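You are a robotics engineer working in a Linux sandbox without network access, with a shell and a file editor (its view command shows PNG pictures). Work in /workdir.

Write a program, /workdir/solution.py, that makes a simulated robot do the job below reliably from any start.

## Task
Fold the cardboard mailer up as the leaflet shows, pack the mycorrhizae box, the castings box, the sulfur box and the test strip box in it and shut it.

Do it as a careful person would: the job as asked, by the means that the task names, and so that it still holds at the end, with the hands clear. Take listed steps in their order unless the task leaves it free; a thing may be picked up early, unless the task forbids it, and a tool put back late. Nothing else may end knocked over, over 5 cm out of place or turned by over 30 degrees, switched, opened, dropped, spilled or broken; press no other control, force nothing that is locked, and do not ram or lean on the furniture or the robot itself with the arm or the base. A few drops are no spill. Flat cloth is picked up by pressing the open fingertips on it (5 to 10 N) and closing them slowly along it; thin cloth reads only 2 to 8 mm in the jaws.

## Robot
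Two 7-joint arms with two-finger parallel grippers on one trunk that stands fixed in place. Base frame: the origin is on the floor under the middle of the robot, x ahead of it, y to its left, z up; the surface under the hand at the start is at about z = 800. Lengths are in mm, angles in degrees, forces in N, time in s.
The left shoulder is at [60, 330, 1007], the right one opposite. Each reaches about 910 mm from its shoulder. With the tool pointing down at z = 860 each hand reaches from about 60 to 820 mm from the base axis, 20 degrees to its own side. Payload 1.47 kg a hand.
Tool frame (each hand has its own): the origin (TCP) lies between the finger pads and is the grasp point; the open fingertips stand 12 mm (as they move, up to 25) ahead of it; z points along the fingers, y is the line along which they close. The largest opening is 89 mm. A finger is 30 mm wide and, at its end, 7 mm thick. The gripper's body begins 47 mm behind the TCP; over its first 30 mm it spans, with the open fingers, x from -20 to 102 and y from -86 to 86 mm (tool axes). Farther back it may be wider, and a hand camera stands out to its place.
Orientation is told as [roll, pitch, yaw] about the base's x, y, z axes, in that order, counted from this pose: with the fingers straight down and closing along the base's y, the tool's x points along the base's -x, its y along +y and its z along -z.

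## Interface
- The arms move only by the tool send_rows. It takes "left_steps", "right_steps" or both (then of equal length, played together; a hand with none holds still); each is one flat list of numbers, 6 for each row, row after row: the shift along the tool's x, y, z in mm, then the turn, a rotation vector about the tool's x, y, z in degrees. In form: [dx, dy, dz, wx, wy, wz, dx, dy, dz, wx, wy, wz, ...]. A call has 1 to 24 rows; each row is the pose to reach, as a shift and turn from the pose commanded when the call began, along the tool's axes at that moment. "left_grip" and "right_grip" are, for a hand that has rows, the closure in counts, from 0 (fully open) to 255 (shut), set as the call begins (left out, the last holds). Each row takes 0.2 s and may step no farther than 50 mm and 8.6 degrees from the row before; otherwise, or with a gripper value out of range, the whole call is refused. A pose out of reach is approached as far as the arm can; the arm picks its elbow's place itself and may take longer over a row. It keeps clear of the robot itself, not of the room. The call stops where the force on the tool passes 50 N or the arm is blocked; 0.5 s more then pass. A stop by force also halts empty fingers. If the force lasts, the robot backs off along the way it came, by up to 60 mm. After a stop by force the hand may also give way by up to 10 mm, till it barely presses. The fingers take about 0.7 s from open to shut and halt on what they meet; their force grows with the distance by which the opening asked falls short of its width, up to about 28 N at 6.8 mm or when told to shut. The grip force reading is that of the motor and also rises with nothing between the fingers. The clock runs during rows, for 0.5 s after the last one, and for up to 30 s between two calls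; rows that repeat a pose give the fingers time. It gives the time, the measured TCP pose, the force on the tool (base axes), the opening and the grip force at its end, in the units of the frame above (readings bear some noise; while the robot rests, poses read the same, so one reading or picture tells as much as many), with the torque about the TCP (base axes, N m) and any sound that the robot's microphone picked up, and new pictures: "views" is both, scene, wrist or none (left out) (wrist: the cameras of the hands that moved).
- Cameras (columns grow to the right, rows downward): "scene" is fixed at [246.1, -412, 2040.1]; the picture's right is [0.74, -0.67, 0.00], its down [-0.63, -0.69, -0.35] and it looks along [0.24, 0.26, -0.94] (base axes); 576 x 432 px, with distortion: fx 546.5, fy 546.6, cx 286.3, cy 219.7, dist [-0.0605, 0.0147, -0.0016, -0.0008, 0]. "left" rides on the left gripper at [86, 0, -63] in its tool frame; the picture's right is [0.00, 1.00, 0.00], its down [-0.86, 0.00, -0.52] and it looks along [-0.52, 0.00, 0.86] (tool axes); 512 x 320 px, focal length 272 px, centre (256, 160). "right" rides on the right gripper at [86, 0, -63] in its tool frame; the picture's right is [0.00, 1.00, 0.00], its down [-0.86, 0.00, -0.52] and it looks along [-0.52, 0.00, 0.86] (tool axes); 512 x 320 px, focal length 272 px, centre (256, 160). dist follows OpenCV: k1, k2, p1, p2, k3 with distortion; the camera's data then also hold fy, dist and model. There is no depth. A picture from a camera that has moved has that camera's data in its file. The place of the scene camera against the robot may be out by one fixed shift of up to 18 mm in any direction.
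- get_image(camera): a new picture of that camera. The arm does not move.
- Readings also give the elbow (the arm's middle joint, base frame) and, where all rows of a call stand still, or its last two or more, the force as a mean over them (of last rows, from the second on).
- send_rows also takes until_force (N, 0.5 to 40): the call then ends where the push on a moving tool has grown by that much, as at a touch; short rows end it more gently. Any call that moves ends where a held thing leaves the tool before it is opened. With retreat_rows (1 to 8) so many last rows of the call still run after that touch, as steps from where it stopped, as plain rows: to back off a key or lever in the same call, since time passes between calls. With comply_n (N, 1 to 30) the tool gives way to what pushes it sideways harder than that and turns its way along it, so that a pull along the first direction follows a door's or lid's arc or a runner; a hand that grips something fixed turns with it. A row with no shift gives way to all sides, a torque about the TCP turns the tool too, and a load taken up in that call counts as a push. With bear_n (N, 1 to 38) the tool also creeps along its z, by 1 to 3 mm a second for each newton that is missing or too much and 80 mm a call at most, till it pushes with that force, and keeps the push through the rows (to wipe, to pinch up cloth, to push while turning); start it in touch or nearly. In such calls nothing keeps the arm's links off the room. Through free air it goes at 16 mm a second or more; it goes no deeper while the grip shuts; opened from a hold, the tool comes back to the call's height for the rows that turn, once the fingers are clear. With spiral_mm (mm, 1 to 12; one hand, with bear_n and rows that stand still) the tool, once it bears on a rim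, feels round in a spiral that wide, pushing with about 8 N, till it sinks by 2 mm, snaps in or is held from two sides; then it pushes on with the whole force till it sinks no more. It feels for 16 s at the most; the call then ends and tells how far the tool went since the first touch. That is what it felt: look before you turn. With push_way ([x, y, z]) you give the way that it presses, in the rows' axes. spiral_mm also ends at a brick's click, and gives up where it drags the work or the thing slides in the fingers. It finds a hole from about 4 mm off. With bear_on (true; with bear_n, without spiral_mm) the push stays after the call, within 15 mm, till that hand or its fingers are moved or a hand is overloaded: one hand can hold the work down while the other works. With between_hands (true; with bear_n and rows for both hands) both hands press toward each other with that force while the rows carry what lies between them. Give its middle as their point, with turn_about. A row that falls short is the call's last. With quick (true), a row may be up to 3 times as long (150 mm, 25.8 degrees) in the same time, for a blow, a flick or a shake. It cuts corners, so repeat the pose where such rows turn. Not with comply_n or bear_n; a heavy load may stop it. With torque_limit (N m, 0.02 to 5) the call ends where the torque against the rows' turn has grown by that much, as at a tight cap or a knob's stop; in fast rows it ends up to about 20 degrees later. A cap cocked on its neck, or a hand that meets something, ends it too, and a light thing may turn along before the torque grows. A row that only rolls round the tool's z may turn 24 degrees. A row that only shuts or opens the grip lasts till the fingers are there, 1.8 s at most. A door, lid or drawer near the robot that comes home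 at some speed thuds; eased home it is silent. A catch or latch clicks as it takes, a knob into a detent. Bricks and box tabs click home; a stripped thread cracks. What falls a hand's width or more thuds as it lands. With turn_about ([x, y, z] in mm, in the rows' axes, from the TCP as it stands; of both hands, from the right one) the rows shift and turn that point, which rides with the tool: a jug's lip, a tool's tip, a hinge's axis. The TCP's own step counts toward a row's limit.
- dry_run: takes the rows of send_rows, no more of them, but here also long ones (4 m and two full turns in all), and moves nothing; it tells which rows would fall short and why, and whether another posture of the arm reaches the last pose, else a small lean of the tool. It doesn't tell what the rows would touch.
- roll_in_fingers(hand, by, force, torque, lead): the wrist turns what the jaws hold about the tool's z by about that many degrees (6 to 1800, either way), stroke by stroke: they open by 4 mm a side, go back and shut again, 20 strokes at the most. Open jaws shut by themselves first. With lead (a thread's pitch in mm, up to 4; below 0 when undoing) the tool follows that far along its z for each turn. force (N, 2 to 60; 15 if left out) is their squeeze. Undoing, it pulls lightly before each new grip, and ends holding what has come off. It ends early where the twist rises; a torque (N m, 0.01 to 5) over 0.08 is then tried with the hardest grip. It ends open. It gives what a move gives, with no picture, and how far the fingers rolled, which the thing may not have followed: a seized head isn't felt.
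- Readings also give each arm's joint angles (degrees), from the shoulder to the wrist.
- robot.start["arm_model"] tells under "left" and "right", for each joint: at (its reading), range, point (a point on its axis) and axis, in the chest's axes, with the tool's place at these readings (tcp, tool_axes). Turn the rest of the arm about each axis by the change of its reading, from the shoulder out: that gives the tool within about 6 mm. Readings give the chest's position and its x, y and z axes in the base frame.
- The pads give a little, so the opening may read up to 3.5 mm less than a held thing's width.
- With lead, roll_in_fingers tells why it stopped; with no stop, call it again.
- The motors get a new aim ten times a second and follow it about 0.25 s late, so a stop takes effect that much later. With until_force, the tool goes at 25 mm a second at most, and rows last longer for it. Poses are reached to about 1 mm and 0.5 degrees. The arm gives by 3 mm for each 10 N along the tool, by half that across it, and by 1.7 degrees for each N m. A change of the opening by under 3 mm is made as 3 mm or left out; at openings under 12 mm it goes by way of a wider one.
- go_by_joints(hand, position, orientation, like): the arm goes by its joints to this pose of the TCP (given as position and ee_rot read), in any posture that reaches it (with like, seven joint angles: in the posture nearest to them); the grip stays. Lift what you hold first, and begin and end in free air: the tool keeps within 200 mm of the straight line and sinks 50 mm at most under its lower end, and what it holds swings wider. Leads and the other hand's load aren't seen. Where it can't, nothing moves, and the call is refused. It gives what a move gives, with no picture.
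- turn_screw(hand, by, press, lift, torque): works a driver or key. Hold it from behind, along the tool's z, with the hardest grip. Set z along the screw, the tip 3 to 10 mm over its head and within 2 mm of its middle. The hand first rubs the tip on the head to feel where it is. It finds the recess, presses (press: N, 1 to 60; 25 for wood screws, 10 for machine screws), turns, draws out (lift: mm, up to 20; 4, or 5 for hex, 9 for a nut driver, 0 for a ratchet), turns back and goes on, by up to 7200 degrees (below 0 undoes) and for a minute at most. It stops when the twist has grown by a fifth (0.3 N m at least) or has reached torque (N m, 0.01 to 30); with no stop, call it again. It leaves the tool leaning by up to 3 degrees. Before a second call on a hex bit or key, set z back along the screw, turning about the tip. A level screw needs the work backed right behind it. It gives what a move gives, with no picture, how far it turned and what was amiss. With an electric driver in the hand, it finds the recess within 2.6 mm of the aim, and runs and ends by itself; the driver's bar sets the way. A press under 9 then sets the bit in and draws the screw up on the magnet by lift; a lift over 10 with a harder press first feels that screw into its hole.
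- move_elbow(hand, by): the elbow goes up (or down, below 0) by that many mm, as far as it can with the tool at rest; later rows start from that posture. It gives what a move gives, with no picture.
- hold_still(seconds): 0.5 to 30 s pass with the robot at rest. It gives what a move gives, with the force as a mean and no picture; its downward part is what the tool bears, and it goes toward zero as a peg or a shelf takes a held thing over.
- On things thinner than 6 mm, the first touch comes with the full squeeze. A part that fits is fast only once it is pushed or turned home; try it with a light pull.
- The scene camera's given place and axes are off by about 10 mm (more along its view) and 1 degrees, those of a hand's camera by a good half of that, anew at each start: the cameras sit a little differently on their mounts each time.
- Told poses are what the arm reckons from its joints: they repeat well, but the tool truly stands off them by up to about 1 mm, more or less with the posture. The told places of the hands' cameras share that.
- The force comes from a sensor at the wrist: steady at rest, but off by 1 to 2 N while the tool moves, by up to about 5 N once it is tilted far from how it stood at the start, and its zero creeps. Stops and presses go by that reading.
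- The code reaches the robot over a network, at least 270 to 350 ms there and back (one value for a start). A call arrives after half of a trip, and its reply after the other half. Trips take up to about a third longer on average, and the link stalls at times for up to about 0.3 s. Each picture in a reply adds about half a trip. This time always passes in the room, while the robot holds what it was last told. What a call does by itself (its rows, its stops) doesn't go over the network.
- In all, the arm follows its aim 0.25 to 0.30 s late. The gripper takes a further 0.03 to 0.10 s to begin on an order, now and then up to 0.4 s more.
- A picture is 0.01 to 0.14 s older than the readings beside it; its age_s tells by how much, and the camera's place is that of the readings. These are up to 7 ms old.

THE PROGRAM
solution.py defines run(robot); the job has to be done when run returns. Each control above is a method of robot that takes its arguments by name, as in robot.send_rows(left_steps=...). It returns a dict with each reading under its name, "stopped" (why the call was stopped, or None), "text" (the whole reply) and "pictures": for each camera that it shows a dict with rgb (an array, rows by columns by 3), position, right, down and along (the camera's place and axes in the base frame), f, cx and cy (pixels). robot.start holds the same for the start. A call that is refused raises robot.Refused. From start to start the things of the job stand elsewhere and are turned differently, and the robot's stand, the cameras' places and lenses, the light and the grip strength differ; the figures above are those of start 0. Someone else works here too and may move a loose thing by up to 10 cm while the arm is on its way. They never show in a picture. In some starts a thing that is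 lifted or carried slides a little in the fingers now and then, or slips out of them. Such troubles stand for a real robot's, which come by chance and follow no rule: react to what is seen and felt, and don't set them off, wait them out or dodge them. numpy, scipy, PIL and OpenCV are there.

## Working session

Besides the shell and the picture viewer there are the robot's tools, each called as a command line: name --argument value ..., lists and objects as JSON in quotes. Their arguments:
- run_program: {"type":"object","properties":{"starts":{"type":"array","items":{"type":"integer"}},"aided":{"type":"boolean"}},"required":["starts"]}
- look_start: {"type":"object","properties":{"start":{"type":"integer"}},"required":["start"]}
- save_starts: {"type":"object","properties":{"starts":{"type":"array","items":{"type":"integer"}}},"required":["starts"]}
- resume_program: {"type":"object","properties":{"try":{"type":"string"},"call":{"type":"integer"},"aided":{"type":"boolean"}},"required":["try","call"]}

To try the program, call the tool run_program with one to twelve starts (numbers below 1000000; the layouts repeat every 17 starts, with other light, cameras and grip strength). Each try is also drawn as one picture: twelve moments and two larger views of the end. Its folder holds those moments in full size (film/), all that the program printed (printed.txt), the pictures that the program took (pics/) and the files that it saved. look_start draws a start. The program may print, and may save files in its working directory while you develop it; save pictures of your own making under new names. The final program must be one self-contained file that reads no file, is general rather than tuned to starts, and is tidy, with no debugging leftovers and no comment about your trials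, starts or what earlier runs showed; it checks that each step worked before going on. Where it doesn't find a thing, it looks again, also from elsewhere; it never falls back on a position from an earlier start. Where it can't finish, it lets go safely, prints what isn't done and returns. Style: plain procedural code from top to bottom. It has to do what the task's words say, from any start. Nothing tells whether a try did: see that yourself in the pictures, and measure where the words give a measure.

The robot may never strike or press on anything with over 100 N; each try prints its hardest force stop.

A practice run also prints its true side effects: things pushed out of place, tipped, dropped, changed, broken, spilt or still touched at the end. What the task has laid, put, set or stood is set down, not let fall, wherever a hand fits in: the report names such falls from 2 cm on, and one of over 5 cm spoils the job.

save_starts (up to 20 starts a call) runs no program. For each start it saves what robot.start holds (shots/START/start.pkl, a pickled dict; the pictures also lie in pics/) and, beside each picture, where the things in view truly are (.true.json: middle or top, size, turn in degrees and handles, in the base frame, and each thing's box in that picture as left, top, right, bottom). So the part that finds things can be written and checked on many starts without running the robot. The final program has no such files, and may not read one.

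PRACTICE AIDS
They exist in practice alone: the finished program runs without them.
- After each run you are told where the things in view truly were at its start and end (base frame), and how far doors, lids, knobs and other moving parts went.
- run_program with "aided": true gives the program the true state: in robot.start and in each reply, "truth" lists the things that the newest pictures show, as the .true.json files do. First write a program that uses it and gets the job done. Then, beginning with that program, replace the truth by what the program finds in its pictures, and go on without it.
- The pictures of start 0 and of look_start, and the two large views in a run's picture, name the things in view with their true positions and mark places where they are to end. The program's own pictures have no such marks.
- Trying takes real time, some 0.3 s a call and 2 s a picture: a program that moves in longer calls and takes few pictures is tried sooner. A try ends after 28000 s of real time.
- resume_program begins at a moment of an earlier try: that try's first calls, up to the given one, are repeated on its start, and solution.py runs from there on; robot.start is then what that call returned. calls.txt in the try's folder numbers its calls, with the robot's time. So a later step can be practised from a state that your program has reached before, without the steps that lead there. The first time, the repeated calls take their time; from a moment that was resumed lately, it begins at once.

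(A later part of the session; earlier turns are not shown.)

```bash
cd /workdir; ls; ls dev runs | head -150; cat mk.sh pl.sh; cat dev/base.py
```

```text
dev
mk.sh
pics
pl.sh
runs
shots
solution.py
start0
v
dev:
base.py
c1.py
c2.py
e1.py
e2.py
e3.py
exp.py
f1.py
f2.py
f3.py
geo_fit.py
gm.py
k1.py
k2.py
lg.py
m9.py
model.py
mont.py
prim.py
r1.py
rect.py
t1.py
top.py
true_poses.npy

runs:
002_start0
003_start0
004_start13
005_start13
006_start13
007_start13
008_start13
009_start13
010_start13
011_start13
012_start13
013_start13
014_start13
015_start13
016_start13
017_start13
018_start1
019_start13
020_start13
021_start1
022_start1
023_start1
024_start9
025_start9
026_start9
027_start9
028_start9
029_start9
030_start9
031_start9
032_start9
033_start9
034_start9
035_start9
036_start9
037_start9
038_start9
039_start9
040_start9
041_start9
042_start9
043_start9
044_start9
045_start9
046_start9
047_start9
048_start9
049_start9
050_start9
051_start9
052_start9
053_start9
054_start9
055_start9
056_start9
057_start9
058_start9
059_start9
060_start9
#!/bin/sh
cd /workdir; cat dev/base.py dev/m9.py dev/exp.py dev/prim.py dev/lg.py "$@" > solution.py
#!/bin/sh
d=$(ls -d /workdir/runs/* | tail -${1:-1} | head -1); echo $d
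sed -E 's/ tilt0//; s/\.[0-9]([,)])/\1/g; s/ +$//' $d/log.txt | cut -c1-${2:-170}
import numpy as np, cv2, json, time
from scipy.spatial.transform import Rotation as Rot
from PIL import Image

R0 = np.diag([-1.0, 1.0, -1.0])
CMD = {}
LAST = {}

def rpy(r, p, y):
    return Rot.from_euler('xyz', [r, p, y], degrees=True).as_matrix() @ R0

def to_rpy(R):
    return Rot.from_matrix(R @ R0.T).as_euler('xyz', degrees=True)

def meas(r, h):
    return np.array(r[h + '_position'], float), rpy(*r[h + '_ee_rot'])

def init(robot):
    LAST['r'] = robot.start
    for h in ('left', 'right'):
        CMD[h] = meas(robot.start, h)

def interp(a, b, step, turn):
    rv = Rot.from_matrix(a[1].T @ b[1]).as_rotvec()
    n = max(1, int(np.ceil(max(np.linalg.norm(b[0] - a[0]) / step, np.degrees(np.linalg.norm(rv)) / turn))))
    return [(a[0] + (b[0] - a[0]) * k / n, a[1] @ Rot.from_rotvec(rv * k / n).as_matrix()) for k in range(1, n + 1)]

def rows_of(h, poses):
    p0, Q = CMD[h]
    out = []
    for p, R in poses:
        out += list(Q.T @ (p - p0)) + list(np.degrees(Rot.from_matrix(Q.T @ R).as_rotvec()))
    return [float(round(v, 3)) for v in out]

import re
def move(robot, left=None, right=None, step=40, turn=8, views='none', **kw):
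    todo = {h: [w] if isinstance(w, tuple) else list(w) for h, w in (('left', left), ('right', right)) if w is not None}
    heard = ''
    for attempt in range(40):
        paths = {}
        for h, w in todo.items():
            cur = CMD[h]; paths[h] = []
            for t in w:
                paths[h] += interp(cur, t, step * 1.001, turn * 1.001); cur = t
        n = max(len(p) for p in paths.values())
        for h in paths: paths[h] += [paths[h][-1]] * (n - len(paths[h]))
        a = dict(kw, **{h + '_steps': rows_of(h, paths[h][:24]) for h in paths})
        if n <= 24 and views != 'none': a['views'] = views
        r = LAST['r'] = robot.send_rows(**a)
        note = [l for l in r['text'].split('\n') if l and not l.startswith(('t:', 'left_', 'right_', 'chest', 'left joints', 'right joints', 'stops so far')) and 'changed by as much' not in l and 'held thing left' not in l]
        if note: print('   NOTE', ' '.join(note)[:330])
        heard += ' '.join(re.findall('heard: (.*)', r['text'])); r['heard'] = heard
        done = min(n, 24)
        if r['stopped']:
            for h in paths: CMD[h] = meas(r, h)
            if 'held thing left' not in r['stopped']: return r
            m = re.search(r'row (\d+)', r['stopped']); done = int(m.group(1)) - 1 if m else done - 1
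        else:
            for h in paths:
                CMD[h] = paths[h][done - 1]
                d = CMD[h][0] - meas(r, h)[0]; f = np.array(r[h + '_force'])
                if np.linalg.norm(d) > 3 + np.linalg.norm(f):
                    print('   resync', h, np.round(d, 1), f); CMD[h] = meas(r, h)
        if done == n: return r
        todo = {h: paths[h][done:] for h in paths}
    return r

from scipy.optimize import least_squares
SIDE = {'left': 1, 'right': -1}
def fk(robot, h, q):
    m = robot.start['arm_model'][h] if 'arm_model' in robot.start else MODEL[h]
    R, t, pts = np.eye(3), np.zeros(3), []
    for a, p, d in zip(m['axis'], m['point'], np.radians(np.array(q) - m['at'])):
        p = np.array(p); pts.append(R @ p + t)
        Q = cv2.Rodrigues(np.array(a) * d)[0]
        R, t = R @ Q, R @ (p - Q @ p) + t
    C, c = np.array(robot.start['chest axes']).T, np.array(robot.start['chest position'])
    return C @ (R @ m['tcp'] + t) + c, C @ R @ np.array(m['tool_axes']).T, np.array(pts) @ C.T + c
def ik(robot, h, pose, out=90, q0=None):
    s = SIDE[h]
    az = np.degrees(np.arctan2(330 - s * pose[0][1], pose[0][0] - 60))
    yaw = s * to_rpy(pose[1])[2]
    if q0 is None: q0 = [az - 15, 10, 20, 110, 0, 80, np.clip((az + yaw + 25) % 360 - 195, -170, 170)]
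    q0 = np.array(q0, float)
    def res(q):
        p, R, J = fk(robot, h, q)
        n = np.cross([0, 0, s], J[4] - J[0]); n /= np.linalg.norm(n)
        return np.r_[p - pose[0], 200 * cv2.Rodrigues(R.T @ pose[1])[0].ravel(), 0.02 * ((J[3] - J[0]) @ n - out), 0.003 * (q - q0)]
    lim = np.array([[-170, -110, -170, 3, -170, -90, -168], [170, 112, 170, 175, 170, 172, 168]], float)
    f = least_squares(res, np.clip(q0, lim[0] + 1, lim[1] - 1), bounds=lim)
    return f.x, np.linalg.norm(f.fun[:6])
def jump(robot, h, pose, out=90, q0=None):
    q, e = ik(robot, h, pose, out, q0)
    r = robot.go_by_joints(hand=h, position=[float(x) for x in pose[0]], orientation=[float(x) for x in to_rpy(pose[1])], like=[float(x) for x in q])
    if e > 2 or np.abs(q - r[h + '_joint angles']).max() > 10: print('   jump', h, np.round(q), round(e, 1), r[h + '_joint angles'])
    LAST['r'] = r; CMD[h] = meas(r, h)
    return r
```

```bash
cd /workdir; cat dev/exp.py dev/prim.py dev/lg.py; cat dev/m9.py | head -30
```

```text
MF = {}
def set_frame(x, y, yaw):
    MF['p'] = np.array([x, y, 800.0]); MF['R'] = Rot.from_euler('z', yaw, degrees=True).as_matrix(); MF['yaw'] = yaw
def frame_truth(robot):
    for t in robot.start['truth']:
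        if t['name'] == 'cardboard mailer': set_frame(t['centre'][0], t['centre'][1], t['yaw'] + 90)
def tip(u, v, z, yaw=0, tu=0, tv=0, off=(0, 0, 25)):
    """tu: the handle leans toward +u; tv: toward +v."""
    a = np.array([np.tan(np.radians(tu)), np.tan(np.radians(tv)), 1.0]); a /= np.linalg.norm(a)
    ax = np.cross([0, 0, 1.0], a); s = np.linalg.norm(ax)
    L = Rot.from_rotvec(ax / s * np.arctan2(s, a[2])).as_matrix() if s > 1e-9 else np.eye(3)
    R = MF['R'] @ L @ rpy(0, 0, yaw)
    return (MF['p'] + MF['R'] @ np.array([u, v, z], float) - R @ np.array(off, float), R)
def where(r, h, off=(0, 0, 25)):
    p, R = meas(r, h)
    return MF['R'].T @ (p + R @ np.array(off, float) - MF['p'])
SH = {'front wall': 'F', 'back wall': 'B', 'lid': 'LID', 'tuck flap': 'TUCK'}
def angles(r):
    out = []
    for t in r.get('truth', []):
        n = t['name'].replace('cardboard mailer ', '')
        if 'now' in t and abs(t['now']) > 0.5:
            out.append('%s=%g' % (SH.get(n, ''.join(w[0] for w in n.split())), round(t['now'], 1)))
        if t['name'] == 'cardboard mailer':
            out.append('@%s %d tilt%d' % ([int(c) for c in t['centre']], t['yaw'] + 90, t['tilt']))
    return ' '.join(sorted(out))
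def log(tag, r):
    s = '%-10s t=%.0f' % (tag, r['t'])
    for h in ('left', 'right'):
        s += ' | %s %s F%s w%.0f' % (h[0].upper(), fmt(where(r, h)), fmt(MF['R'].T @ np.array(r[h + '_force'])), r[h + '_width'])
    extra = [l for l in r['text'].split('\n') if l and not l.startswith(('t:', 'left_', 'right_', 'chest', 'left joints', 'right joints'))]
    print(s, '|', angles(r), ' '.join(e.replace('the force on the tool changed by as much as was asked','touch').split('; the commanded')[0] for e in extra))

def fmt(a):
    return '(' + ','.join('%.1f' % x for x in a) + ')'
def ext(w):
    return float(np.interp(w, [0, 7.7, 19.2, 37.2, 54.4, 72.4, 89.2], [25, 25.4, 25.9, 25.0, 22.6, 18.3, 11.5]))
def grip(w):
    return int(round(np.interp(w, [0, 7.7, 19.2, 37.2, 54.4, 72.4, 89.2], [255, 230, 200, 150, 100, 50, 0])))
def sc(a): return np.sin(np.radians(a)), np.cos(np.radians(a))
def lg(t, r, h='right', off=(0, 0, 25)):
    print('%-7s' % t, fmt(where(r, h, off)), 'F' + fmt(MF['R'].T @ np.array(r[h + '_force'])), 'w%.0f' % r[h + '_width'], angles(r), (r['stopped'] or '')[:60], r.get('sound', '') or '')
def hold(robot, h, u, v, yaw, tu, tv, w=72, n=25):
    o = (0, 0, ext(w))
    move(robot, **{h: tip(u, v, 12, yaw, tu, tv, o), h + '_grip': grip(w)})
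    move(robot, **{h: tip(u, v, -2, yaw, tu, tv, o)}, until_force=5, step=2)
    return move(robot, **{h: [CMD[h]] * 4}, bear_n=n, bear_on=True)
def up(robot, h, dz):
    CMD[h] = (CMD[h][0], CMD[h][1])
    return move(robot, **{h: (CMD[h][0] + [0, 0, dz], CMD[h][1])})
def settle(h):
    m = meas(LAST['r'], h)
    if np.linalg.norm(m[0] - CMD[h][0]) > 8: print(LAST['r']['text']); raise SystemExit
    CMD[h] = m
def reframe(r):
    for t in r['truth']:
        if t['name'] == 'cardboard mailer': set_frame(t['centre'][0], t['centre'][1], t['yaw'] + 90)
def hold(robot, h, u, v, yaw, tu, tv, w=72, n=25, z=12):
    o = (0, 0, ext(w))
    move(robot, **{h: tip(u, v, z, yaw, tu, tv, o), h + '_grip': grip(w)})
    settle(h)
    move(robot, **{h: tip(u, v, 0, yaw, tu, tv, o)}, step=4)
    r = move(robot, **{h: [CMD[h]] * 5}, bear_n=n, bear_on=True); lg('hold', r, h, o)
    return r
def lift(robot, h, d=120):
    p, R = CMD[h]
    r = move(robot, **{h: (p - R[:, 2] * 25, R)}, step=8); CMD[h] = meas(r, h)
    return move(robot, **{h: (CMD[h][0] - R[:, 2] * (d - 25), R)})
def lidpose(a, s=1):
    # upper corner of the closed fingers under the wing
    sn, c = sc(a); rad = np.interp(a, [20, 60], [120, 110])
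    lean = np.interp(a, [12, 35], [50, 65]); v = np.interp(a, [12, 20, 40], [108, 104, 88])
    gap = 1.5 + 9 * sn + (118 - v) / np.tan(np.radians(lean)) * max(c, 0)
    return tip(51.5 + rad * c + gap * sn, s * v, max(1.5 + rad * sn - gap * c, 26), s * 90, 0, s * lean, (15, 0, 25))
def earpath(s, e):
    # inward travel, outward offset, tilt away from the ear, outward lean
    if e < 0: way = [(-30, 35, 20, 20), (0, 35, 18, 20), (18, 28, 8, 20), (30, 15, 0, 20), (30, -20, 0, 20)]
    else: way = [(-30, 35, 20, 45), (0, 35, 15, 45), (18, 28, 0, 45), (30, 15, -12, 35), (30, -20, -18, 22)]
    return [tip(e * (53.5 - a), s * (85 + b), 15, 0, e * t, s * l) for a, b, t, l in way]
def chainpt(a, t, d):
    # point on the back of the inner wall: x inward from the outer crease, z up
    p = np.array([0, 1.5])
    for L, b in ((53, a), (6.7, a + min(t, 11)), (d, a + t)):
        sn, c = sc(b); p = p + L * np.array([-c, sn])
    return p + 1.5 * np.array([-sn, -c])
def sidepose(s, x, z, lean, w, finger, u=-20):
    # finger: 1 outer, -1 inner, 0 middle
    return tip(u, s * (88.3 - x), z, 0, 0, s * lean, (0, s * finger * w / 2, ext(w)))
def slant(s, x, z, lean, w, u=16, a=45):
    # lowest corner of the outer pad; the handle leans toward the robot, camera up
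    R = MF['R'] @ Rot.from_euler('zyx', [180, -a, -s * lean], degrees=True).as_matrix() @ R0
    return (MF['p'] + MF['R'] @ np.array([u, s * (88.3 - x), z]) - R @ np.array([-15, -s * w / 2, ext(w)]), R)
import re
def lg(t, r, h='right', off=(0, 0, 25)):
    a = ' '.join(x for x in angles(r).split() if re.match(KEEP, x))
    m = re.search(r'\[.*?\] \S+ tilt\d+', angles(r))
    print('%-6s' % t, fmt(where(r, h, off)), 'F' + fmt(MF['R'].T @ np.array(r[h + '_force'])), 'w%.0f' % r[h + '_width'], m.group(0) if m else '', a, (r['stopped'] or '')[:60], r.get('sound', '') or '')

_LOG = open('log.txt', 'w')
def print(*a):
    _LOG.write(' '.join(str(x) for x in a) + '\n'); _LOG.flush()
MODEL = {'left': {'at': [63.6, -34.5, -24.66, 118.48, -13.76, 93.37, -137.86], 'range': [[-175.0, 175.0], [-116.0, 118.0], [-175.0, 175.0], [-3.0, 181.0], [-175.0, 175.0], [-95.0, 178.0], [-175.0, 175.0]], 'point': [[60.0, 330.0, 0.0], [60.0, 330.0, 0.0], [-13.8, 478.7, 241.5], [23.3, 453.2, 268.5], [286.2, 240.8, 364.0], [286.2, 240.8, 364.0], [342.7, 190.0, 267.1]], 'axis': [[0.0, 0.0, -1.0], [0.8957, 0.4446, 0.0], [0.2518, -0.5073, -0.8241], [0.6611, 0.7121, -0.2364], [-0.7413, 0.6685, -0.0594], [0.6696, 0.7427, 0.0011], [-0.0011, -0.0004, 1.0]], 'slides': [False, False, False, False, False, False, False], 'tcp': [342.9, 190.0, 117.3], 'tool_axes': [[-1.0, -0.0018, -0.0011], [-0.0018, 1.0, 0.0004], [0.0011, 0.0004, -1.0]]}, 'right': {'at': [45.85, -8.82, -16.71, 114.41, -2.65, 74.06, -149.93], 'range': [[-175.0, 175.0], [-116.0, 118.0], [-175.0, 175.0], [-3.0, 181.0], [-175.0, 175.0], [-95.0, 178.0], [-175.0, 175.0]], 'point': [[60.0, -330.0, 0.0], [60.0, -330.0, 0.0], [28.7, -362.2, 289.5], [74.1, -337.1, 297.2], [379.4, -164.6, 277.6], [379.4, -164.6, 277.6], [445.2, -126.6, 180.6]], 'axis':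 [[0.0, 0.0, 1.0], [-0.7175, 0.6965, 0.0], [-0.1068, -0.1101, 0.9882], [-0.4893, 0.871, 0.0441], [0.8323, 0.4815, -0.2747], [-0.5008, 0.8656, -0.0003], [0.0, -0.0003, -1.0]], 'slides': [False, False, False, False, False, False, False], 'tcp': [445.2, -126.6, 30.8], 'tool_axes': [[-1.0, 0.0003, 0.0], [0.0003, 1.0, -0.0003], [0.0, -0.0003, -1.0]]}}
```

```bash
cd /workdir; cat dev/f1.py
```

```text
KEEP = '.*='
HN = {1: 'left', -1: 'right'}
UP = np.array([0, 0, 1.0])
def keep(k):
    global KEEP
    KEEP = k
def go(robot, s, way, w=None, tag=None, off=(0, 0, 25), **kw):
    h = HN[s]
    if w is not None: kw[h + '_grip'] = grip(w)
    r = move(robot, **{h: way}, **kw)
    if tag: lg(tag, r, h, off)
    return r
def sink(s, pose, d):
    n = np.array([60, s * 330.0, 0]) - pose[0]; n[2] = 0
    return (pose[0] + d * (0.42 * n / np.linalg.norm(n) - UP), pose[1])
def shifted(pose, u, v, z):
    return (pose[0] + MF['R'] @ [u, v, z], pose[1])
def hold(robot, s, u, v, yaw, tu, tv, w, z=15):
    o = (0, 0, ext(w)); P = lambda z: tip(u, v, z, yaw, tu, tv, o)
    go(robot, s, P(z), w, step=25)
    low = 3 + w / 2 * abs(np.sin(np.radians(tv if yaw % 180 == 0 else tu))) + 15 * abs(np.sin(np.radians(tu if yaw % 180 == 0 else tv)))
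    return go(robot, s, [P(low), sink(s, P(low), 15)], step=5, tag='hold', off=o)
def lift(robot, s, d=120):
    p, R = meas(LAST['r'], HN[s])
    go(robot, s, [(p, R), (p - R[:, 2] * 15, R), (p - R[:, 2] * d, R)], step=30)
def ik(robot, h, pose, out=110, slanted=False):
    s = SIDE[h]; now = np.array(LAST['r'][h + '_joint angles'])
    az = np.degrees(np.arctan2(330 - s * pose[0][1], pose[0][0] - 60))
    roll = np.clip((az + s * to_rpy(pose[1])[2] + 25) % 360 - 195, -170, 170)
    lim = np.array([[-165, -110, -165, 3, -165, -90, -168], [165, 112, 165, 175, 165, 172, 168]], float)
    best = []
    for shoulder in ([az - 70, 30, 70], [az + 60, -25, -60]):
        q0 = np.r_[shoulder, [135, -105, 40, 110] if slanted else [115, -20, 75, roll]]
        def res(q):
            p, R, J = fk(robot, h, q)
            n = np.cross([0, 0, s], J[4] - J[0]); n /= np.linalg.norm(n)
            return np.r_[p - pose[0], 200 * cv2.Rodrigues(R.T @ pose[1])[0].ravel(), 0.03 * ((J[3] - J[0]) @ n - out), 0.003 * (q - q0)]
        f = least_squares(res, np.clip(q0, lim[0] + 1, lim[1] - 1), bounds=lim)
        best.append((100 * np.linalg.norm(f.fun[:7]) + np.abs(f.x - now)[:3].sum() + 4 * max(0, np.abs(f.x[[0, 2]]).max() - 125), list(f.x)))
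    return min(best)[1]
def jump(robot, s, pose, out=110, slanted=False):
    h = HN[s]; q = ik(robot, h, pose, out, slanted); was = LAST['r'][h + '_joint angles']
    r = robot.go_by_joints(hand=h, position=[float(x) for x in pose[0]], orientation=[float(x) for x in to_rpy(pose[1])], like=[float(x) for x in q])
    print('   jump', h, np.round(was).astype(int), np.round(r[h + '_joint angles']).astype(int), np.round(q).astype(int) if np.abs(np.array(q) - r[h + '_joint angles']).max() > 10 else '')
    LAST['r'] = r; CMD[h] = meas(r, h)
    return r
def lidpose(a, s=1):
    sn, c = sc(a); rad = np.interp(a, [20, 60], [120, 110])
    lean = np.interp(a, [12, 35], [50, 65]); v = np.interp(a, [12, 20, 40, 60, 90, 115], [108, 104, 88, 88, 68, 55])
    gap = 1.5 + 9 * sn + (118 - v) / np.tan(np.radians(lean)) * max(c, 0) * np.interp(a, [60, 90], [1, 0])
    p, R = tip(51.5 + rad * c + gap * sn, s * v, max(1.5 + rad * sn - gap * c, 26), s * 90, 0, s * lean, (15, 0, 25))
    Q = Rot.from_rotvec([0, 0, -s * np.radians(np.interp(a, [55, 90, 135], [0, 38, 32]))]).as_matrix()
    t = p + R @ [15, 0, 25]
    return t + Q @ (p - t), Q @ R
def drag(robot, x, y, yaw):
    H = ('left', 'right')
    def both(u, v, z): return {h: tip(u, SIDE[h] * v, z, SIDE[h] * 90) for h in H}
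    for h in H: jump(robot, SIDE[h], both(70, 175, 170)[h])
    move(robot, **both(68, 160, 10), left_grip=255, right_grip=255)
    r = move(robot, **both(68, 160, -0.8), step=3)
    r = move(robot, **both(59.5, 154.5, -0.8), step=3)
    a = np.r_[MF['p'][:2], MF['yaw']]; b = np.array([x, y, yaw]); P = {h: [] for h in H}
    for k in np.linspace(0, 1, 16)[1:]:
        set_frame(*(a + (b - a) * np.array([k, min(1, 2 * k), min(1, 1.3 * k)])))
        for h in H: P[h].append(both(59.5, 154.5, -0.8)[h])
    r = move(robot, **P, step=8)
    r = move(robot, **{h: [both(66, 158, 2)[h], both(66, 175, 120)[h]] for h in H}, views='scene'); lg('up', r); reframe(r)
def front(robot, s):
    keep('B=|F=|LID|llw|rlw')
    jump(robot, s, tip(-125, s * 220, 170, s * 90)); jump(robot, -s, tip(78, -s * 10, 110, -s * 180, 12, 0))
    hold(robot, -s, 78, -s * 10, -s * 180, 12, 0, 72)
    trick(robot, HN[s], (-104.8, s * 30), (-1, 0), 156, 7, s * 90, s, 62, da=2, lean2=32)
    def push(a, rr=40, gap=8.5):
        sn, c = sc(a)
        return tip(-52 - rr * c - gap * sn, s * 30, 1.5 + rr * sn - gap * c, s * 90, -np.interp(a, [30, 90, 140], [40, 40, 30]))
    go(robot, s, [tip(-115, s * 30, 16, s * 90, -35), push(30)], 0, 'under', step=8)
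    lift(robot, -s, 80)
    go(robot, -s, tip(10, 0, 70, -s * 180, 18, 0))
    hold(robot, -s, 10, 0, -s * 180, 18, 0, 72, z=45)
    go(robot, s, [push(b) for b in range(30, 151, 10)], None, 'push')
    robot.hold_still(seconds=10)
    r = go(robot, s, [push(b) for b in range(140, 69, -10)] + [tip(-110, s * 30, 55, s * 90, -40), tip(-100, s * 180, 130, s * 90)], None, 'rel', views='both'); reframe(r)
    lift(robot, -s, 130)
    jump(robot, -s, tip(0, -s * 230, 170, -s * 90))
def back(robot):
    jump(robot, -1, tip(-15, 0, 130, 0, -15, 0))
    hold(robot, -1, -15, 0, 0, -15, 0, 72, z=20)
    p = lidpose(10)
    go(robot, 1, [tip(60, 200, 130, 90, 0, 50), shifted(p, 0, 40, 50), shifted(p, 0, 25, 0), p], 0, 'under', step=20)
    go(robot, 1, [lidpose(a) for a in range(15, 106, 5)], None, 'arc')
    go(robot, 1, [lidpose(a) for a in range(100, 39, -5)], None, 'rel')
    lift(robot, -1, 130)
    jump(robot, -1, tip(0, -160, 130, -270, 0, -20))
    hold(robot, -1, 0, -160, -270, 0, -20, 72)
    go(robot, 1, [lidpose(a) for a in range(45, 101, 5)], None, 'arc')
    go(robot, 1, [lidpose(a) for a in (105, 110, 115, 120, 125, 130, 135, 139)], None, 'arc', views='both')
    robot.hold_still(seconds=10)
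    r = go(robot, 1, [lidpose(a) for a in range(135, 54, -5)] + [shifted(lidpose(55), 0, 70, 30)], None, 'rel', views='both'); reframe(r)
    lift(robot, -1, 150)
def middle(robot, s):
    jump(robot, s, tip(-12, s * 45, 170, 0, -5, s * 20))
    return hold(robot, s, -12, s * 45, 0, 0, s * 20, 0, z=20)
def ears(robot, s):
    keep('B=|F=|%sfe|%sbe|%slw' % ((HN[s][0],) * 3))
    jump(robot, s, tip(60, s * 200, 120, 0, 0, s * 30))
    for e in (1, -1):
        P = earpath(s, e)
        go(robot, s, [shifted(P[0], 0, s * 40, 90), shifted(P[0], e * 10, s * 10, 15), P[0]], 0, step=25)
        go(robot, s, P[1:], None, 'ear', step=5, turn=5)
        robot.hold_still(seconds=5)
        go(robot, s, [P[3], P[2], shifted(P[2], 0, s * 40, 90)], None, 'rel', step=15, views='both' if e < 0 else 'none')
def midpt(a, b, d):
    p = np.array([0, 1.5])
    for L, t in ((53, a), (6.7, a + 8), (d, b)):
        sn, c = sc(t); p = p + L * np.array([-c, sn])
    return p
def side(robot, s):
    keep('B=|F=|LID|%s(ow|wt|iw|fe|be|lw)' % HN[s][0])
    w = 45; oa = (0, s * w / 2, ext(w)); U = -26
    def at(v, z, lean=6): return tip(U, s * v, z, 0, 0, s * lean, oa)
    def arc(a):
        sn, c = sc(a); return at(144.5 + 46 * c, -1 + 46 * sn, np.interp(a, [20, 70], [6, 30]))
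    go(robot, s, [at(203.5, 110), at(203.5, 8)], w)
    go(robot, s, [at(203.5, -1.0), arc(0)], None, 'edge', oa, step=3)
    go(robot, s, [arc(a) for a in range(5, 61, 5)], None, 'arc', oa)
    def G(a, b, w=0, f=0): return sidepose(s, *midpt(a, b, 26), 90 - b, w, f, np.interp(a, [0, 30], [U, -20]))
    go(robot, s, [arc(50), at(186, 38, 28), at(204, 26, 30), at(204, 10, 30), at(180, 12, 30), G(0, 60, 45, 1)], None, 'deep', oa, step=8)
    go(robot, s, [G(0, 60, 20, 1)] + [G(0, 60)] * 4, 0, 'grip')
    go(robot, s, [G(a, 60 + a * 0.9) for a in range(5, 36, 5)], None, 'lift')
    w = 28; oa = (0, s * w / 2, ext(w))
    S = lambda a, t=62: sidepose(s, *chainpt(a, t, 28), np.interp(a, [35, 75], [0, 35]), w, 1, np.interp(a, [35, 60], [-20, -10]))
    go(robot, s, [S(35, 56)] + [S(a) for a in (40, 50, 60)], w, 'sweep', oa)
    go(robot, s, [S(a) for a in (70, 80, 90, 95)], None, 'sweep', oa)
    robot.hold_still(seconds=5)
    go(robot, s, [sidepose(s, *chainpt(a, 55, 32), 35, w, 1, -10) for a in (80, 65)] + [sidepose(s, -50, 110, 35, w, 1, -10), sidepose(s, -105, 115, 38, 40, -1, -10)], None, 'rel', oa, views='both')
def pinch(robot, s):
    keep('B=|F=|%sfe|%sbe' % ((HN[s][0],) * 2))
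    def P(v, z, w=0): return tip(1.5, s * v, z, 0, -10, 0, (0, 0, ext(w)))
    go(robot, s, [P(88, 110, 45), P(88, 80, 45)], 45)
    for n in range(2):
        if n == 0: go(robot, s, P(88, 10, 45), None, 'over', step=15)
        go(robot, s, [P(85, 10)] * 3, 14)
        go(robot, s, [P(85, 21)] * 2)
        go(robot, s, [P(85, 21)] * 3, 0, 'shut')
        z0 = where(LAST['r'], HN[s])[2]; d = 8; want = (8.5, 7.2)[n]
        for k in range(6):
            left = want - (z0 - where(LAST['r'], HN[s])[2])
            if left < 0.5 or LAST['r'][HN[s] + '_force'][2] > 28: break
            d += min(left * 1.1, 6)
            go(robot, s, sink(s, P(85, 21), d), None, 'down', step=3)
        if n == 0:
            go(robot, s, [meas(LAST['r'], HN[s])] * 2)
            go(robot, s, [CMD[HN[s]]] * 3, 14, 'open')
def press(robot, s):
    keep('B=|F=|%s(ow|wt|iw|fe|be|lw)' % HN[s][0])
    P = lambda x, z, l: sidepose(s, x, z, l, 0, 0, -10)
    go(robot, s, [P(-100, 110, 40)] + [P(-58 * sc(a)[1] - 6 * sc(a)[0], 1.5 + 58 * sc(a)[0] - 1 * sc(a)[1], 40) for a in range(40, 95, 5)], 0, 'sweep2', step=15)
    for x, z, l in ((8, 55, 40), (13, 51, 40), (9, 48, 20), (4, 45, 0)):
        go(robot, s, P(x, z, l), None, 'press', step=3, turn=5)
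    robot.hold_still(seconds=4)
    go(robot, s, [P(2, 58, 0), P(-20, 75, 10), P(-40, 110, 20), tip(-50, s * 180, 160)], None, 'up', step=10, views='both')
def close(robot, s):
    w = 30; oa = (-15, -s * w / 2, ext(w)); om = (-15, 0, 25.5)
    P = lambda x, z, l, w=30: slant(s, x, z, l, w)
    def A(a, r=47):
        sn, c = sc(a); return P(-r * c - 1.5 * sn, 1.5 + r * sn - 1.5 * c, 30)
    jump(robot, s, slant(s, -70, 150, 10, 30, -10), 140, True)
    go(robot, s, [P(-85, 90, 30), P(-52, 34, 30)], w, 'near', oa, step=15)
    go(robot, s, [A(a) for a in range(40, 91, 10)], None, 'sweep', oa, step=5)
    go(robot, s, [P(-1.5, 45, 0), P(-1.5, 18, 0)], None, 'roll', oa, step=3, turn=5)
    go(robot, s, [P(-1.5, 17, 0, 22), P(-1.5, 16, 0, 14), P(-1.5, 16, 0, 12)], 12, 'narrow', om)
    for k in range(3):
        go(robot, s, P(-1.5, -1, 0, 10), None, 'palm', om, step=4)
        heard = go(robot, s, [P(-1.5, -1, 0, 10)] * 3, 0, 'shut', om)['heard']
        heard += go(robot, s, [P(-1.5, -1, 0, 10)] * 3, 15, 'relax', om)['heard']
        if 'click' in heard: break
    go(robot, s, [P(-1.5, 12, 0, 10)] * 3, 24)
    go(robot, s, [P(-1.5, 70, 0, 10), slant(s, -70, 150, 10, 30, -10)], None, 'up', views='both')
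    jump(robot, s, tip(-50, s * 180, 160))
def clamp(robot, s):
    def P(z, w=0): return tip(-5, s * 85, z, 0, -8, 0, (0, 0, ext(w)))
    go(robot, s, [P(120, 30), P(25, 30)], 30, 'over', step=20)
    go(robot, s, [P(25)] * 4, 0, 'shut')
    go(robot, s, sink(s, P(25), 15), None, 'bear', step=4)
def let_go(robot, s):
    p = meas(LAST['r'], HN[s])
    go(robot, s, [p] * 2); go(robot, s, [p] * 3, 25)
    lift(robot, s, 110)
    return go(robot, s, tip(-50, s * 180, 160), None, 'free', views='both')
def fold(robot):
    T = {t['name']: t['centre'] for t in robot.start['truth'] if 'centre' in t}
    ys = [T[n][1] for n in T if n.endswith(' box')]
    y = (min(v for v in ys if v > MF['p'][1]) + max(v for v in ys if v < MF['p'][1])) / 2
    drag(robot, min(MF['p'][0] - 15, max(515, MF['p'][0] - 82)), y, 0); front(robot, -1 if y > 0 else 1); back(robot)
    middle(robot, -1); ears(robot, 1)
    lift(robot, -1, 150); jump(robot, -1, tip(0, -230, 170))
    middle(robot, 1); ears(robot, -1)
    side(robot, -1); reframe(LAST['r'])
    lift(robot, 1, 120); pinch(robot, 1); press(robot, -1); close(robot, -1)
    reframe(let_go(robot, 1)); clamp(robot, -1)
    side(robot, 1); press(robot, 1); close(robot, 1); reframe(let_go(robot, -1))
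def trick(robot, h, edge, out, rad, pre, yaw, fs, top, w=45, lean2=30, da=4):
    oa = (0, fs * w / 2, ext(w)); d = out = np.array(out, float)
    def at(q, z, lean=6): return tip(q[0], q[1], z, yaw, lean * out[0], lean * out[1], oa)
    e = np.array(edge, float)
    move(robot, **{h: [at(e + 5 * out, 60), at(e + 5 * out, 8)], h + '_grip': grip(w)}); settle(h)
    r = move(robot, **{h: at(e + 5 * out, -1.0)}, step=3); lg('table', r, h, oa)
    def arc(a):
        s, c = sc(a); return at(e - d * rad + d * (rad - pre) * c, -1.0 + (rad - pre) * s, np.interp(a, [20, top], [6, lean2]))
    r = move(robot, **{h: arc(0)}, step=3)
    r = move(robot, **{h: [arc(a) for a in np.arange(da, 21, da)]})
    r = move(robot, **{h: [arc(a) for a in np.arange(20 + da, top + 1, da)]}); lg('arc', r, h, oa)
    s, c = sc(top * 0.4)
    r = move(robot, **{h: [arc(a) for a in np.arange(top, top * 0.6, -da)] + [at(e + 12 * out, rad * s, lean2)]}, step=8); lg('off', r, h, oa)
    return r
```

```bash
cd /workdir; cat dev/f2.py dev/f3.py dev/t1.py
```

```text
def pose_at(p, yaw, lean, w):
    # fingertips' middle at p (base frame); the handle leans toward the camera's side
    R = Rot.from_euler('yz', [-lean, yaw], degrees=True).as_matrix() @ R0
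    return (np.array(p, float) - R[:, 2] * ext(w), R)
def boxes(r):
    return ' '.join('%s(%s %d t%d)' % (t['name'][:4], fmt(MF['R'].T @ (np.array(t['centre']) - MF['p'])), (t['yaw'] - MF['yaw']) % 180, t['tilt']) for t in r['truth'] if t['name'].endswith(' box') and 'centre' in t)
def pack(robot, s, name, u, lean):
    keep('B=|F=|LID')
    T = {t['name']: t for t in robot.start['truth'] if 'centre' in t}[name]
    x, y, _ = T['centre']; yaw = T['yaw'] + s * 90
    low = 15 * np.sin(np.radians(lean))
    G = lambda z, w=62: pose_at([x, y, 800 + z + low], yaw, lean, w)
    go(robot, s, [G(140), G(40)], 78)
    go(robot, s, G(8), None, 'at', step=10)
    go(robot, s, [G(8)] * 4, 57, 'grip')
    go(robot, s, G(130), None, 'lift', step=25)
    P = lambda u, v, z: pose_at(MF['p'] + MF['R'] @ [u, s * v, z + low], MF['yaw'], lean, 62)
    go(robot, s, [P(-40, 190, 130), P(-20, 25, 110), P(u, 25, 75)], None, 'over', step=25, views='both')
    go(robot, s, [P(u, 27, 40), P(u, 34, 34), P(u, 34, 24)], None, 'down', step=6)
    r = go(robot, s, [P(u, 34, 24)] * 3, 67, 'open')
    r = go(robot, s, [P(u, 32, 32), P(u, 25, 45), P(u - 15, 25, 110), P(-50, 180, 150)], None, 'out', step=15, views='both'); print(boxes(r))
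def turned(pose, centre, axis, a):
    Q = Rot.from_rotvec(MF['R'] @ np.array(axis, float) * np.radians(a)).as_matrix(); c = MF['p'] + MF['R'] @ np.array(centre, float)
    return c + Q @ (pose[0] - c), Q @ pose[1]
def touch(pose, ref, normal):
    # backs the closed fingers off along the normal till their foremost corner lies where ref was
    n = MF['R'] @ np.array(normal, float); m = pose[1].T @ n
    return pose[0] + n * (np.array(ref) @ m + 15 * abs(m[0]) + 7 * abs(m[1]) - 25 * m[2]), pose[1]
def tuckpose(s, a=0, lid=0, back=0):
    p = tip(51.5, s * (32 + back * 0.79), 176 + back * 0.62, s * 90, 0, s * 52)
    return turned(turned(p, (51.5, 0, 153.7), (0, -1, 0), a), (51.5, 0, 54.5), (0, -1, 0), lid)
def wingpose(s, a, d=30, gap=1.5):
    sn, c = sc(a); n = np.array([c, s * sn, 0]); q = np.array([51.5, s * 77, 122]) + d * np.array([-sn, s * c, 0]) + gap * n
    p = turned(tip(*q, s * 90, 0, s * 55, (15, 0, 25)), q, (0, 0, s), np.interp(a, [0, 60, 150], [-18, 5, 18]))
    return touch(p, (15, 0, 25), n)
def tuckpoint(s, lid, a, d, lean=28, gap=1.5):
    sn, c = sc(lid); q = np.array([51.5 - 99.2 * sn, 0, 54.5 + 99.2 * c]); sn, c = sc(lid + a)
    n = np.array([c, 0, sn]); q = q + d * np.array([-sn, 0, c]) + gap * n
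    ref = (0, -s * 7, 25)
    return touch(tip(*q, s * 90, -lean, 0, ref), ref, n)

def J(s): print('      ', np.round(LAST['r'][HN[s] + '_joint angles']).astype(int))
def park(s): return tip(-40, s * 230, 170, s * 45)
def take_tuck(robot, s):
    go(robot, s, [tuckpose(s, back=120), tuckpose(s, back=60)], 36); settle(HN[s])
    go(robot, s, tuckpose(s), None, step=15)
    go(robot, s, [tuckpose(s)] * 4, 0, 'clamp'); J(s)
def drop_tuck(robot, s, a=0):
    go(robot, s, [CMD[HN[s]]] * 3, 36)
    go(robot, s, [tuckpose(s, a, back=60), tuckpose(s, a, back=130)], None, 'drop', step=20)
def wing(robot, s):
    p = wingpose(s, 0, gap=14)
    go(robot, s, [shifted(p, 0, s * 80, 50), shifted(p, 0, s * 30, 15)], 0); settle(HN[s])
    go(robot, s, [p] + [wingpose(s, a) for a in range(0, 31, 10)], None, 'wing', step=10)
    go(robot, s, [wingpose(s, a) for a in range(40, 91, 10)], None, 'wing', step=10)
    go(robot, s, [wingpose(s, a) for a in range(100, 151, 10)], None, 'wing', step=10, views='both'); J(s)
    robot.hold_still(seconds=8)
    go(robot, s, [wingpose(s, a) for a in range(140, 59, -20)] + [shifted(wingpose(s, 60), 0, s * 70, 40)], None, 'rel', step=15, views='both')
def clamp2(robot, s):
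    def P(z, w=0): return tip(-22, s * 85, z, 0, -12, 0, (0, 0, ext(w)))
    go(robot, s, [shifted(P(130), -40, s * 80, 0), shifted(P(80), -30, 0, 0), shifted(P(60), -8, 0, 0)], 24); settle(HN[s])
    go(robot, s, P(30), None, 'over', step=15)
    go(robot, s, [P(30)] * 4, 0, 'shut')
    go(robot, s, sink(s, P(30), 12), None, 'bear', step=4)
def crease(robot, s):
    keep('LID|TUCK|llw|rlw')
    take_tuck(robot, -s); wing(robot, s)
    drop_tuck(robot, -s); take_tuck(robot, s); wing(robot, -s)
    clamp2(robot, -s)
    for A in (range(8, 41, 8), range(48, 81, 8), (88, 96, 104)):
        go(robot, s, [tuckpose(s, a, -a / 9) for a in A], None, 'tuck', views='both'); J(s)
    robot.hold_still(seconds=8)
    go(robot, s, [tuckpose(s, a) for a in (90, 80, 70, 62)], None, 'back')
    drop_tuck(robot, s, 62)
    p = meas(LAST['r'], HN[-s]); go(robot, -s, [p] * 2); go(robot, -s, [p] * 3, 22); settle(HN[-s])
    go(robot, -s, [shifted(p, -8, 0, 35), shifted(p, -35, 0, 55), shifted(p, -50, -s * 110, 130)], None, 'free', views='both')
def run(robot):
    init(robot); set_frame(510.3, 26, 1.2)
    crease(robot, -1)
```

```bash
cd /workdir; ls runs/060_start9 runs/060_start9/film runs/060_start9/pics | head -80; ./pl.sh 1 200; cat runs/060_start9/printed.txt | head -30; tail -45 runs/060_start9/calls.txt | cut -c1-150
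```

```text
runs/060_start9:
calls.txt
film
film.png
log.txt
pics
printed.txt
solution.py

runs/060_start9/film:
00_478s.png
01_504s.png
02_532s.png
03_573s.png
04_591s.png
05_603s.png
06_623s.png
07_635s.png
08_647s.png
09_650s.png
10_671s.png
11_672s.png

runs/060_start9/pics:
249_right.json
249_right.png
249_scene.json
249_scene.png
256_right.json
256_right.png
256_scene.json
256_scene.png
258_right.json
258_right.png
258_scene.json
258_scene.png
267_left.json
267_left.png
267_scene.json
267_scene.png
269_left.json
269_left.png
269_scene.json
269_scene.png
274_right.json
274_right.png
274_scene.json
274_scene.png
275_right.json
275_right.png
275_scene.json
275_scene.png
276_right.json
276_right.png
276_scene.json
276_scene.png
283_left.json
283_left.png
283_scene.json
283_scene.png
/workdir/runs/060_start9
clamp  (52,31,176) F(-0,-0,-0) w3 [511, 26, 801] 1 LID=0.9 llw=1.3
       [ 123  -31 -102  116   27   43  -92]
wing   (44,-115,109) F(3,0,-0) w0 [508, 27, 802] 0 llw=1.3 rlw=17.8
wing   (19,-89,108) F(1,-2,-0) w0 [507, 28, 802] 0 LID=-1.5 TUCK=1.5 llw=1.3 rlw=83.2
wing   (27,-62,108) F(-0,-2,-0) w0 [508, 28, 802] 1 LID=-1 TUCK=1.5 llw=1.3 rlw=141.7
       [120 -45 -95 136  20   7 -82]
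rel    (27,-174,149) F(0,-0,-0) w0 [512, 25, 802] 1 LID=0.9 llw=1.3 rlw=84.1
drop   (51,134,256) F(-0,0,-0) w36 [512, 26, 801] 1 LID=0.9 llw=1.3 rlw=84.1
clamp  (50,-31,175) F(0,-0,-0) w3 [512, 26, 802] 1 LID=1.4 TUCK=-1.2 llw=1.3 rlw=84.1
       [ 131  -42 -100  113   11   38  -79]
wing   (44,115,110) F(2,0,1) w0 [506, 24, 802] 3 llw=14.9 rlw=84.1
wing   (20,89,109) F(0,2,0) w0 [505, 23, 802] 2 LID=-1.8 TUCK=1.5 llw=81.8 rlw=84.1
wing   (27,63,109) F(-1,2,-0) w0 [508, 24, 802] 1 LID=-1.3 TUCK=1.2 llw=141.9 rlw=84.1
       [109 -39 -90 139  38  12 -98]
rel    (27,175,150) F(0,0,-0) w0 [509, 25, 802] 1 llw=85.2 rlw=84.1
over   (-21,84,30) F(0,-0,-0) w24 [509, 25, 802] 1 llw=85.2 rlw=84.1
shut   (-21,84,30) F(-0,1,0) w10 [509, 25, 802] 1 llw=85.2 rlw=84.1
bear   (-21,84,30) F(-0,2,22) w10 [509, 25, 802] 1 llw=85.2 rlw=84.1
tuck   (43,-31,171) F(-1,-1,0) w3 [510, 25, 802] 1 LID=-1.2 TUCK=37.3 llw=85.2 rlw=84.1
       [ 122  -46  -91  136    4   -1 -102]
tuck   (43,-31,160) F(-1,-2,2) w3 [510, 25, 802] 2 LID=-4.6 TUCK=77.2 llw=85.2 rlw=84.1
       [ 132  -59 -105  144  -18  -38 -125]
tuck   (42,-30,153) F(-9,-4,8) w3 [512, 25, 801] 2 LID=3.7 TUCK=94 llw=85.2 rlw=84
       [ 138  -71 -115  141  -37  -51 -140]
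back   (30,-30,164) F(0,2,2) w3 [513, 25, 801] 3 LID=3.7 TUCK=59 llw=85.2 rlw=82
drop   (-41,-133,202) F(0,-0,-0) w36 [511, 24, 802] 1 LID=1.4 TUCK=57.4 llw=85.2 rlw=82
free   (-72,193,159) F(-0,0,-0) w22 [510, 24, 801] 1 LID=1.4 TUCK=57.4 llw=85.2 rlw=82
193 543.6 s send_rows
194 545.3 s send_rows
195 549.7 s send_rows
196 553.6 s send_rows
197 555.3 s send_rows
198 557.1 s send_rows
199 559.0 s send_rows
200 563.8 s send_rows
201 567.0 s send_rows
202 568.6 s send_rows
203 573.1 s send_rows
204 577.2 s send_rows
205 578.8 s send_rows
206 580.8 s send_rows
207 584.5 s send_rows
208 587.1 s send_rows
209 589.1 s send_rows
210 591.2 s send_rows
211 600.3 s hold_still
212 603.3 s send_rows
213 605.5 s send_rows
214 608.1 s send_rows
215 610.0 s send_rows
216 611.8 s send_rows
217 613.9 s send_rows
218 615.8 s send_rows
219 618.6 s send_rows
220 620.6 s send_rows
221 622.7 s send_rows
222 631.8 s hold_still
223 635.0 s send_rows
224 639.7 s send_rows
225 641.1 s send_rows
226 643.0 s send_rows
227 644.6 s send_rows
228 646.5 s send_rows
229 648.7 s send_rows
230 650.4 s send_rows
231 659.5 s hold_still
232 661.6 s send_rows
233 663.4 s send_rows
234 665.9 s send_rows
235 667.1 s send_rows
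236 669.2 s send_rows
237 671.2 s send_rows
```

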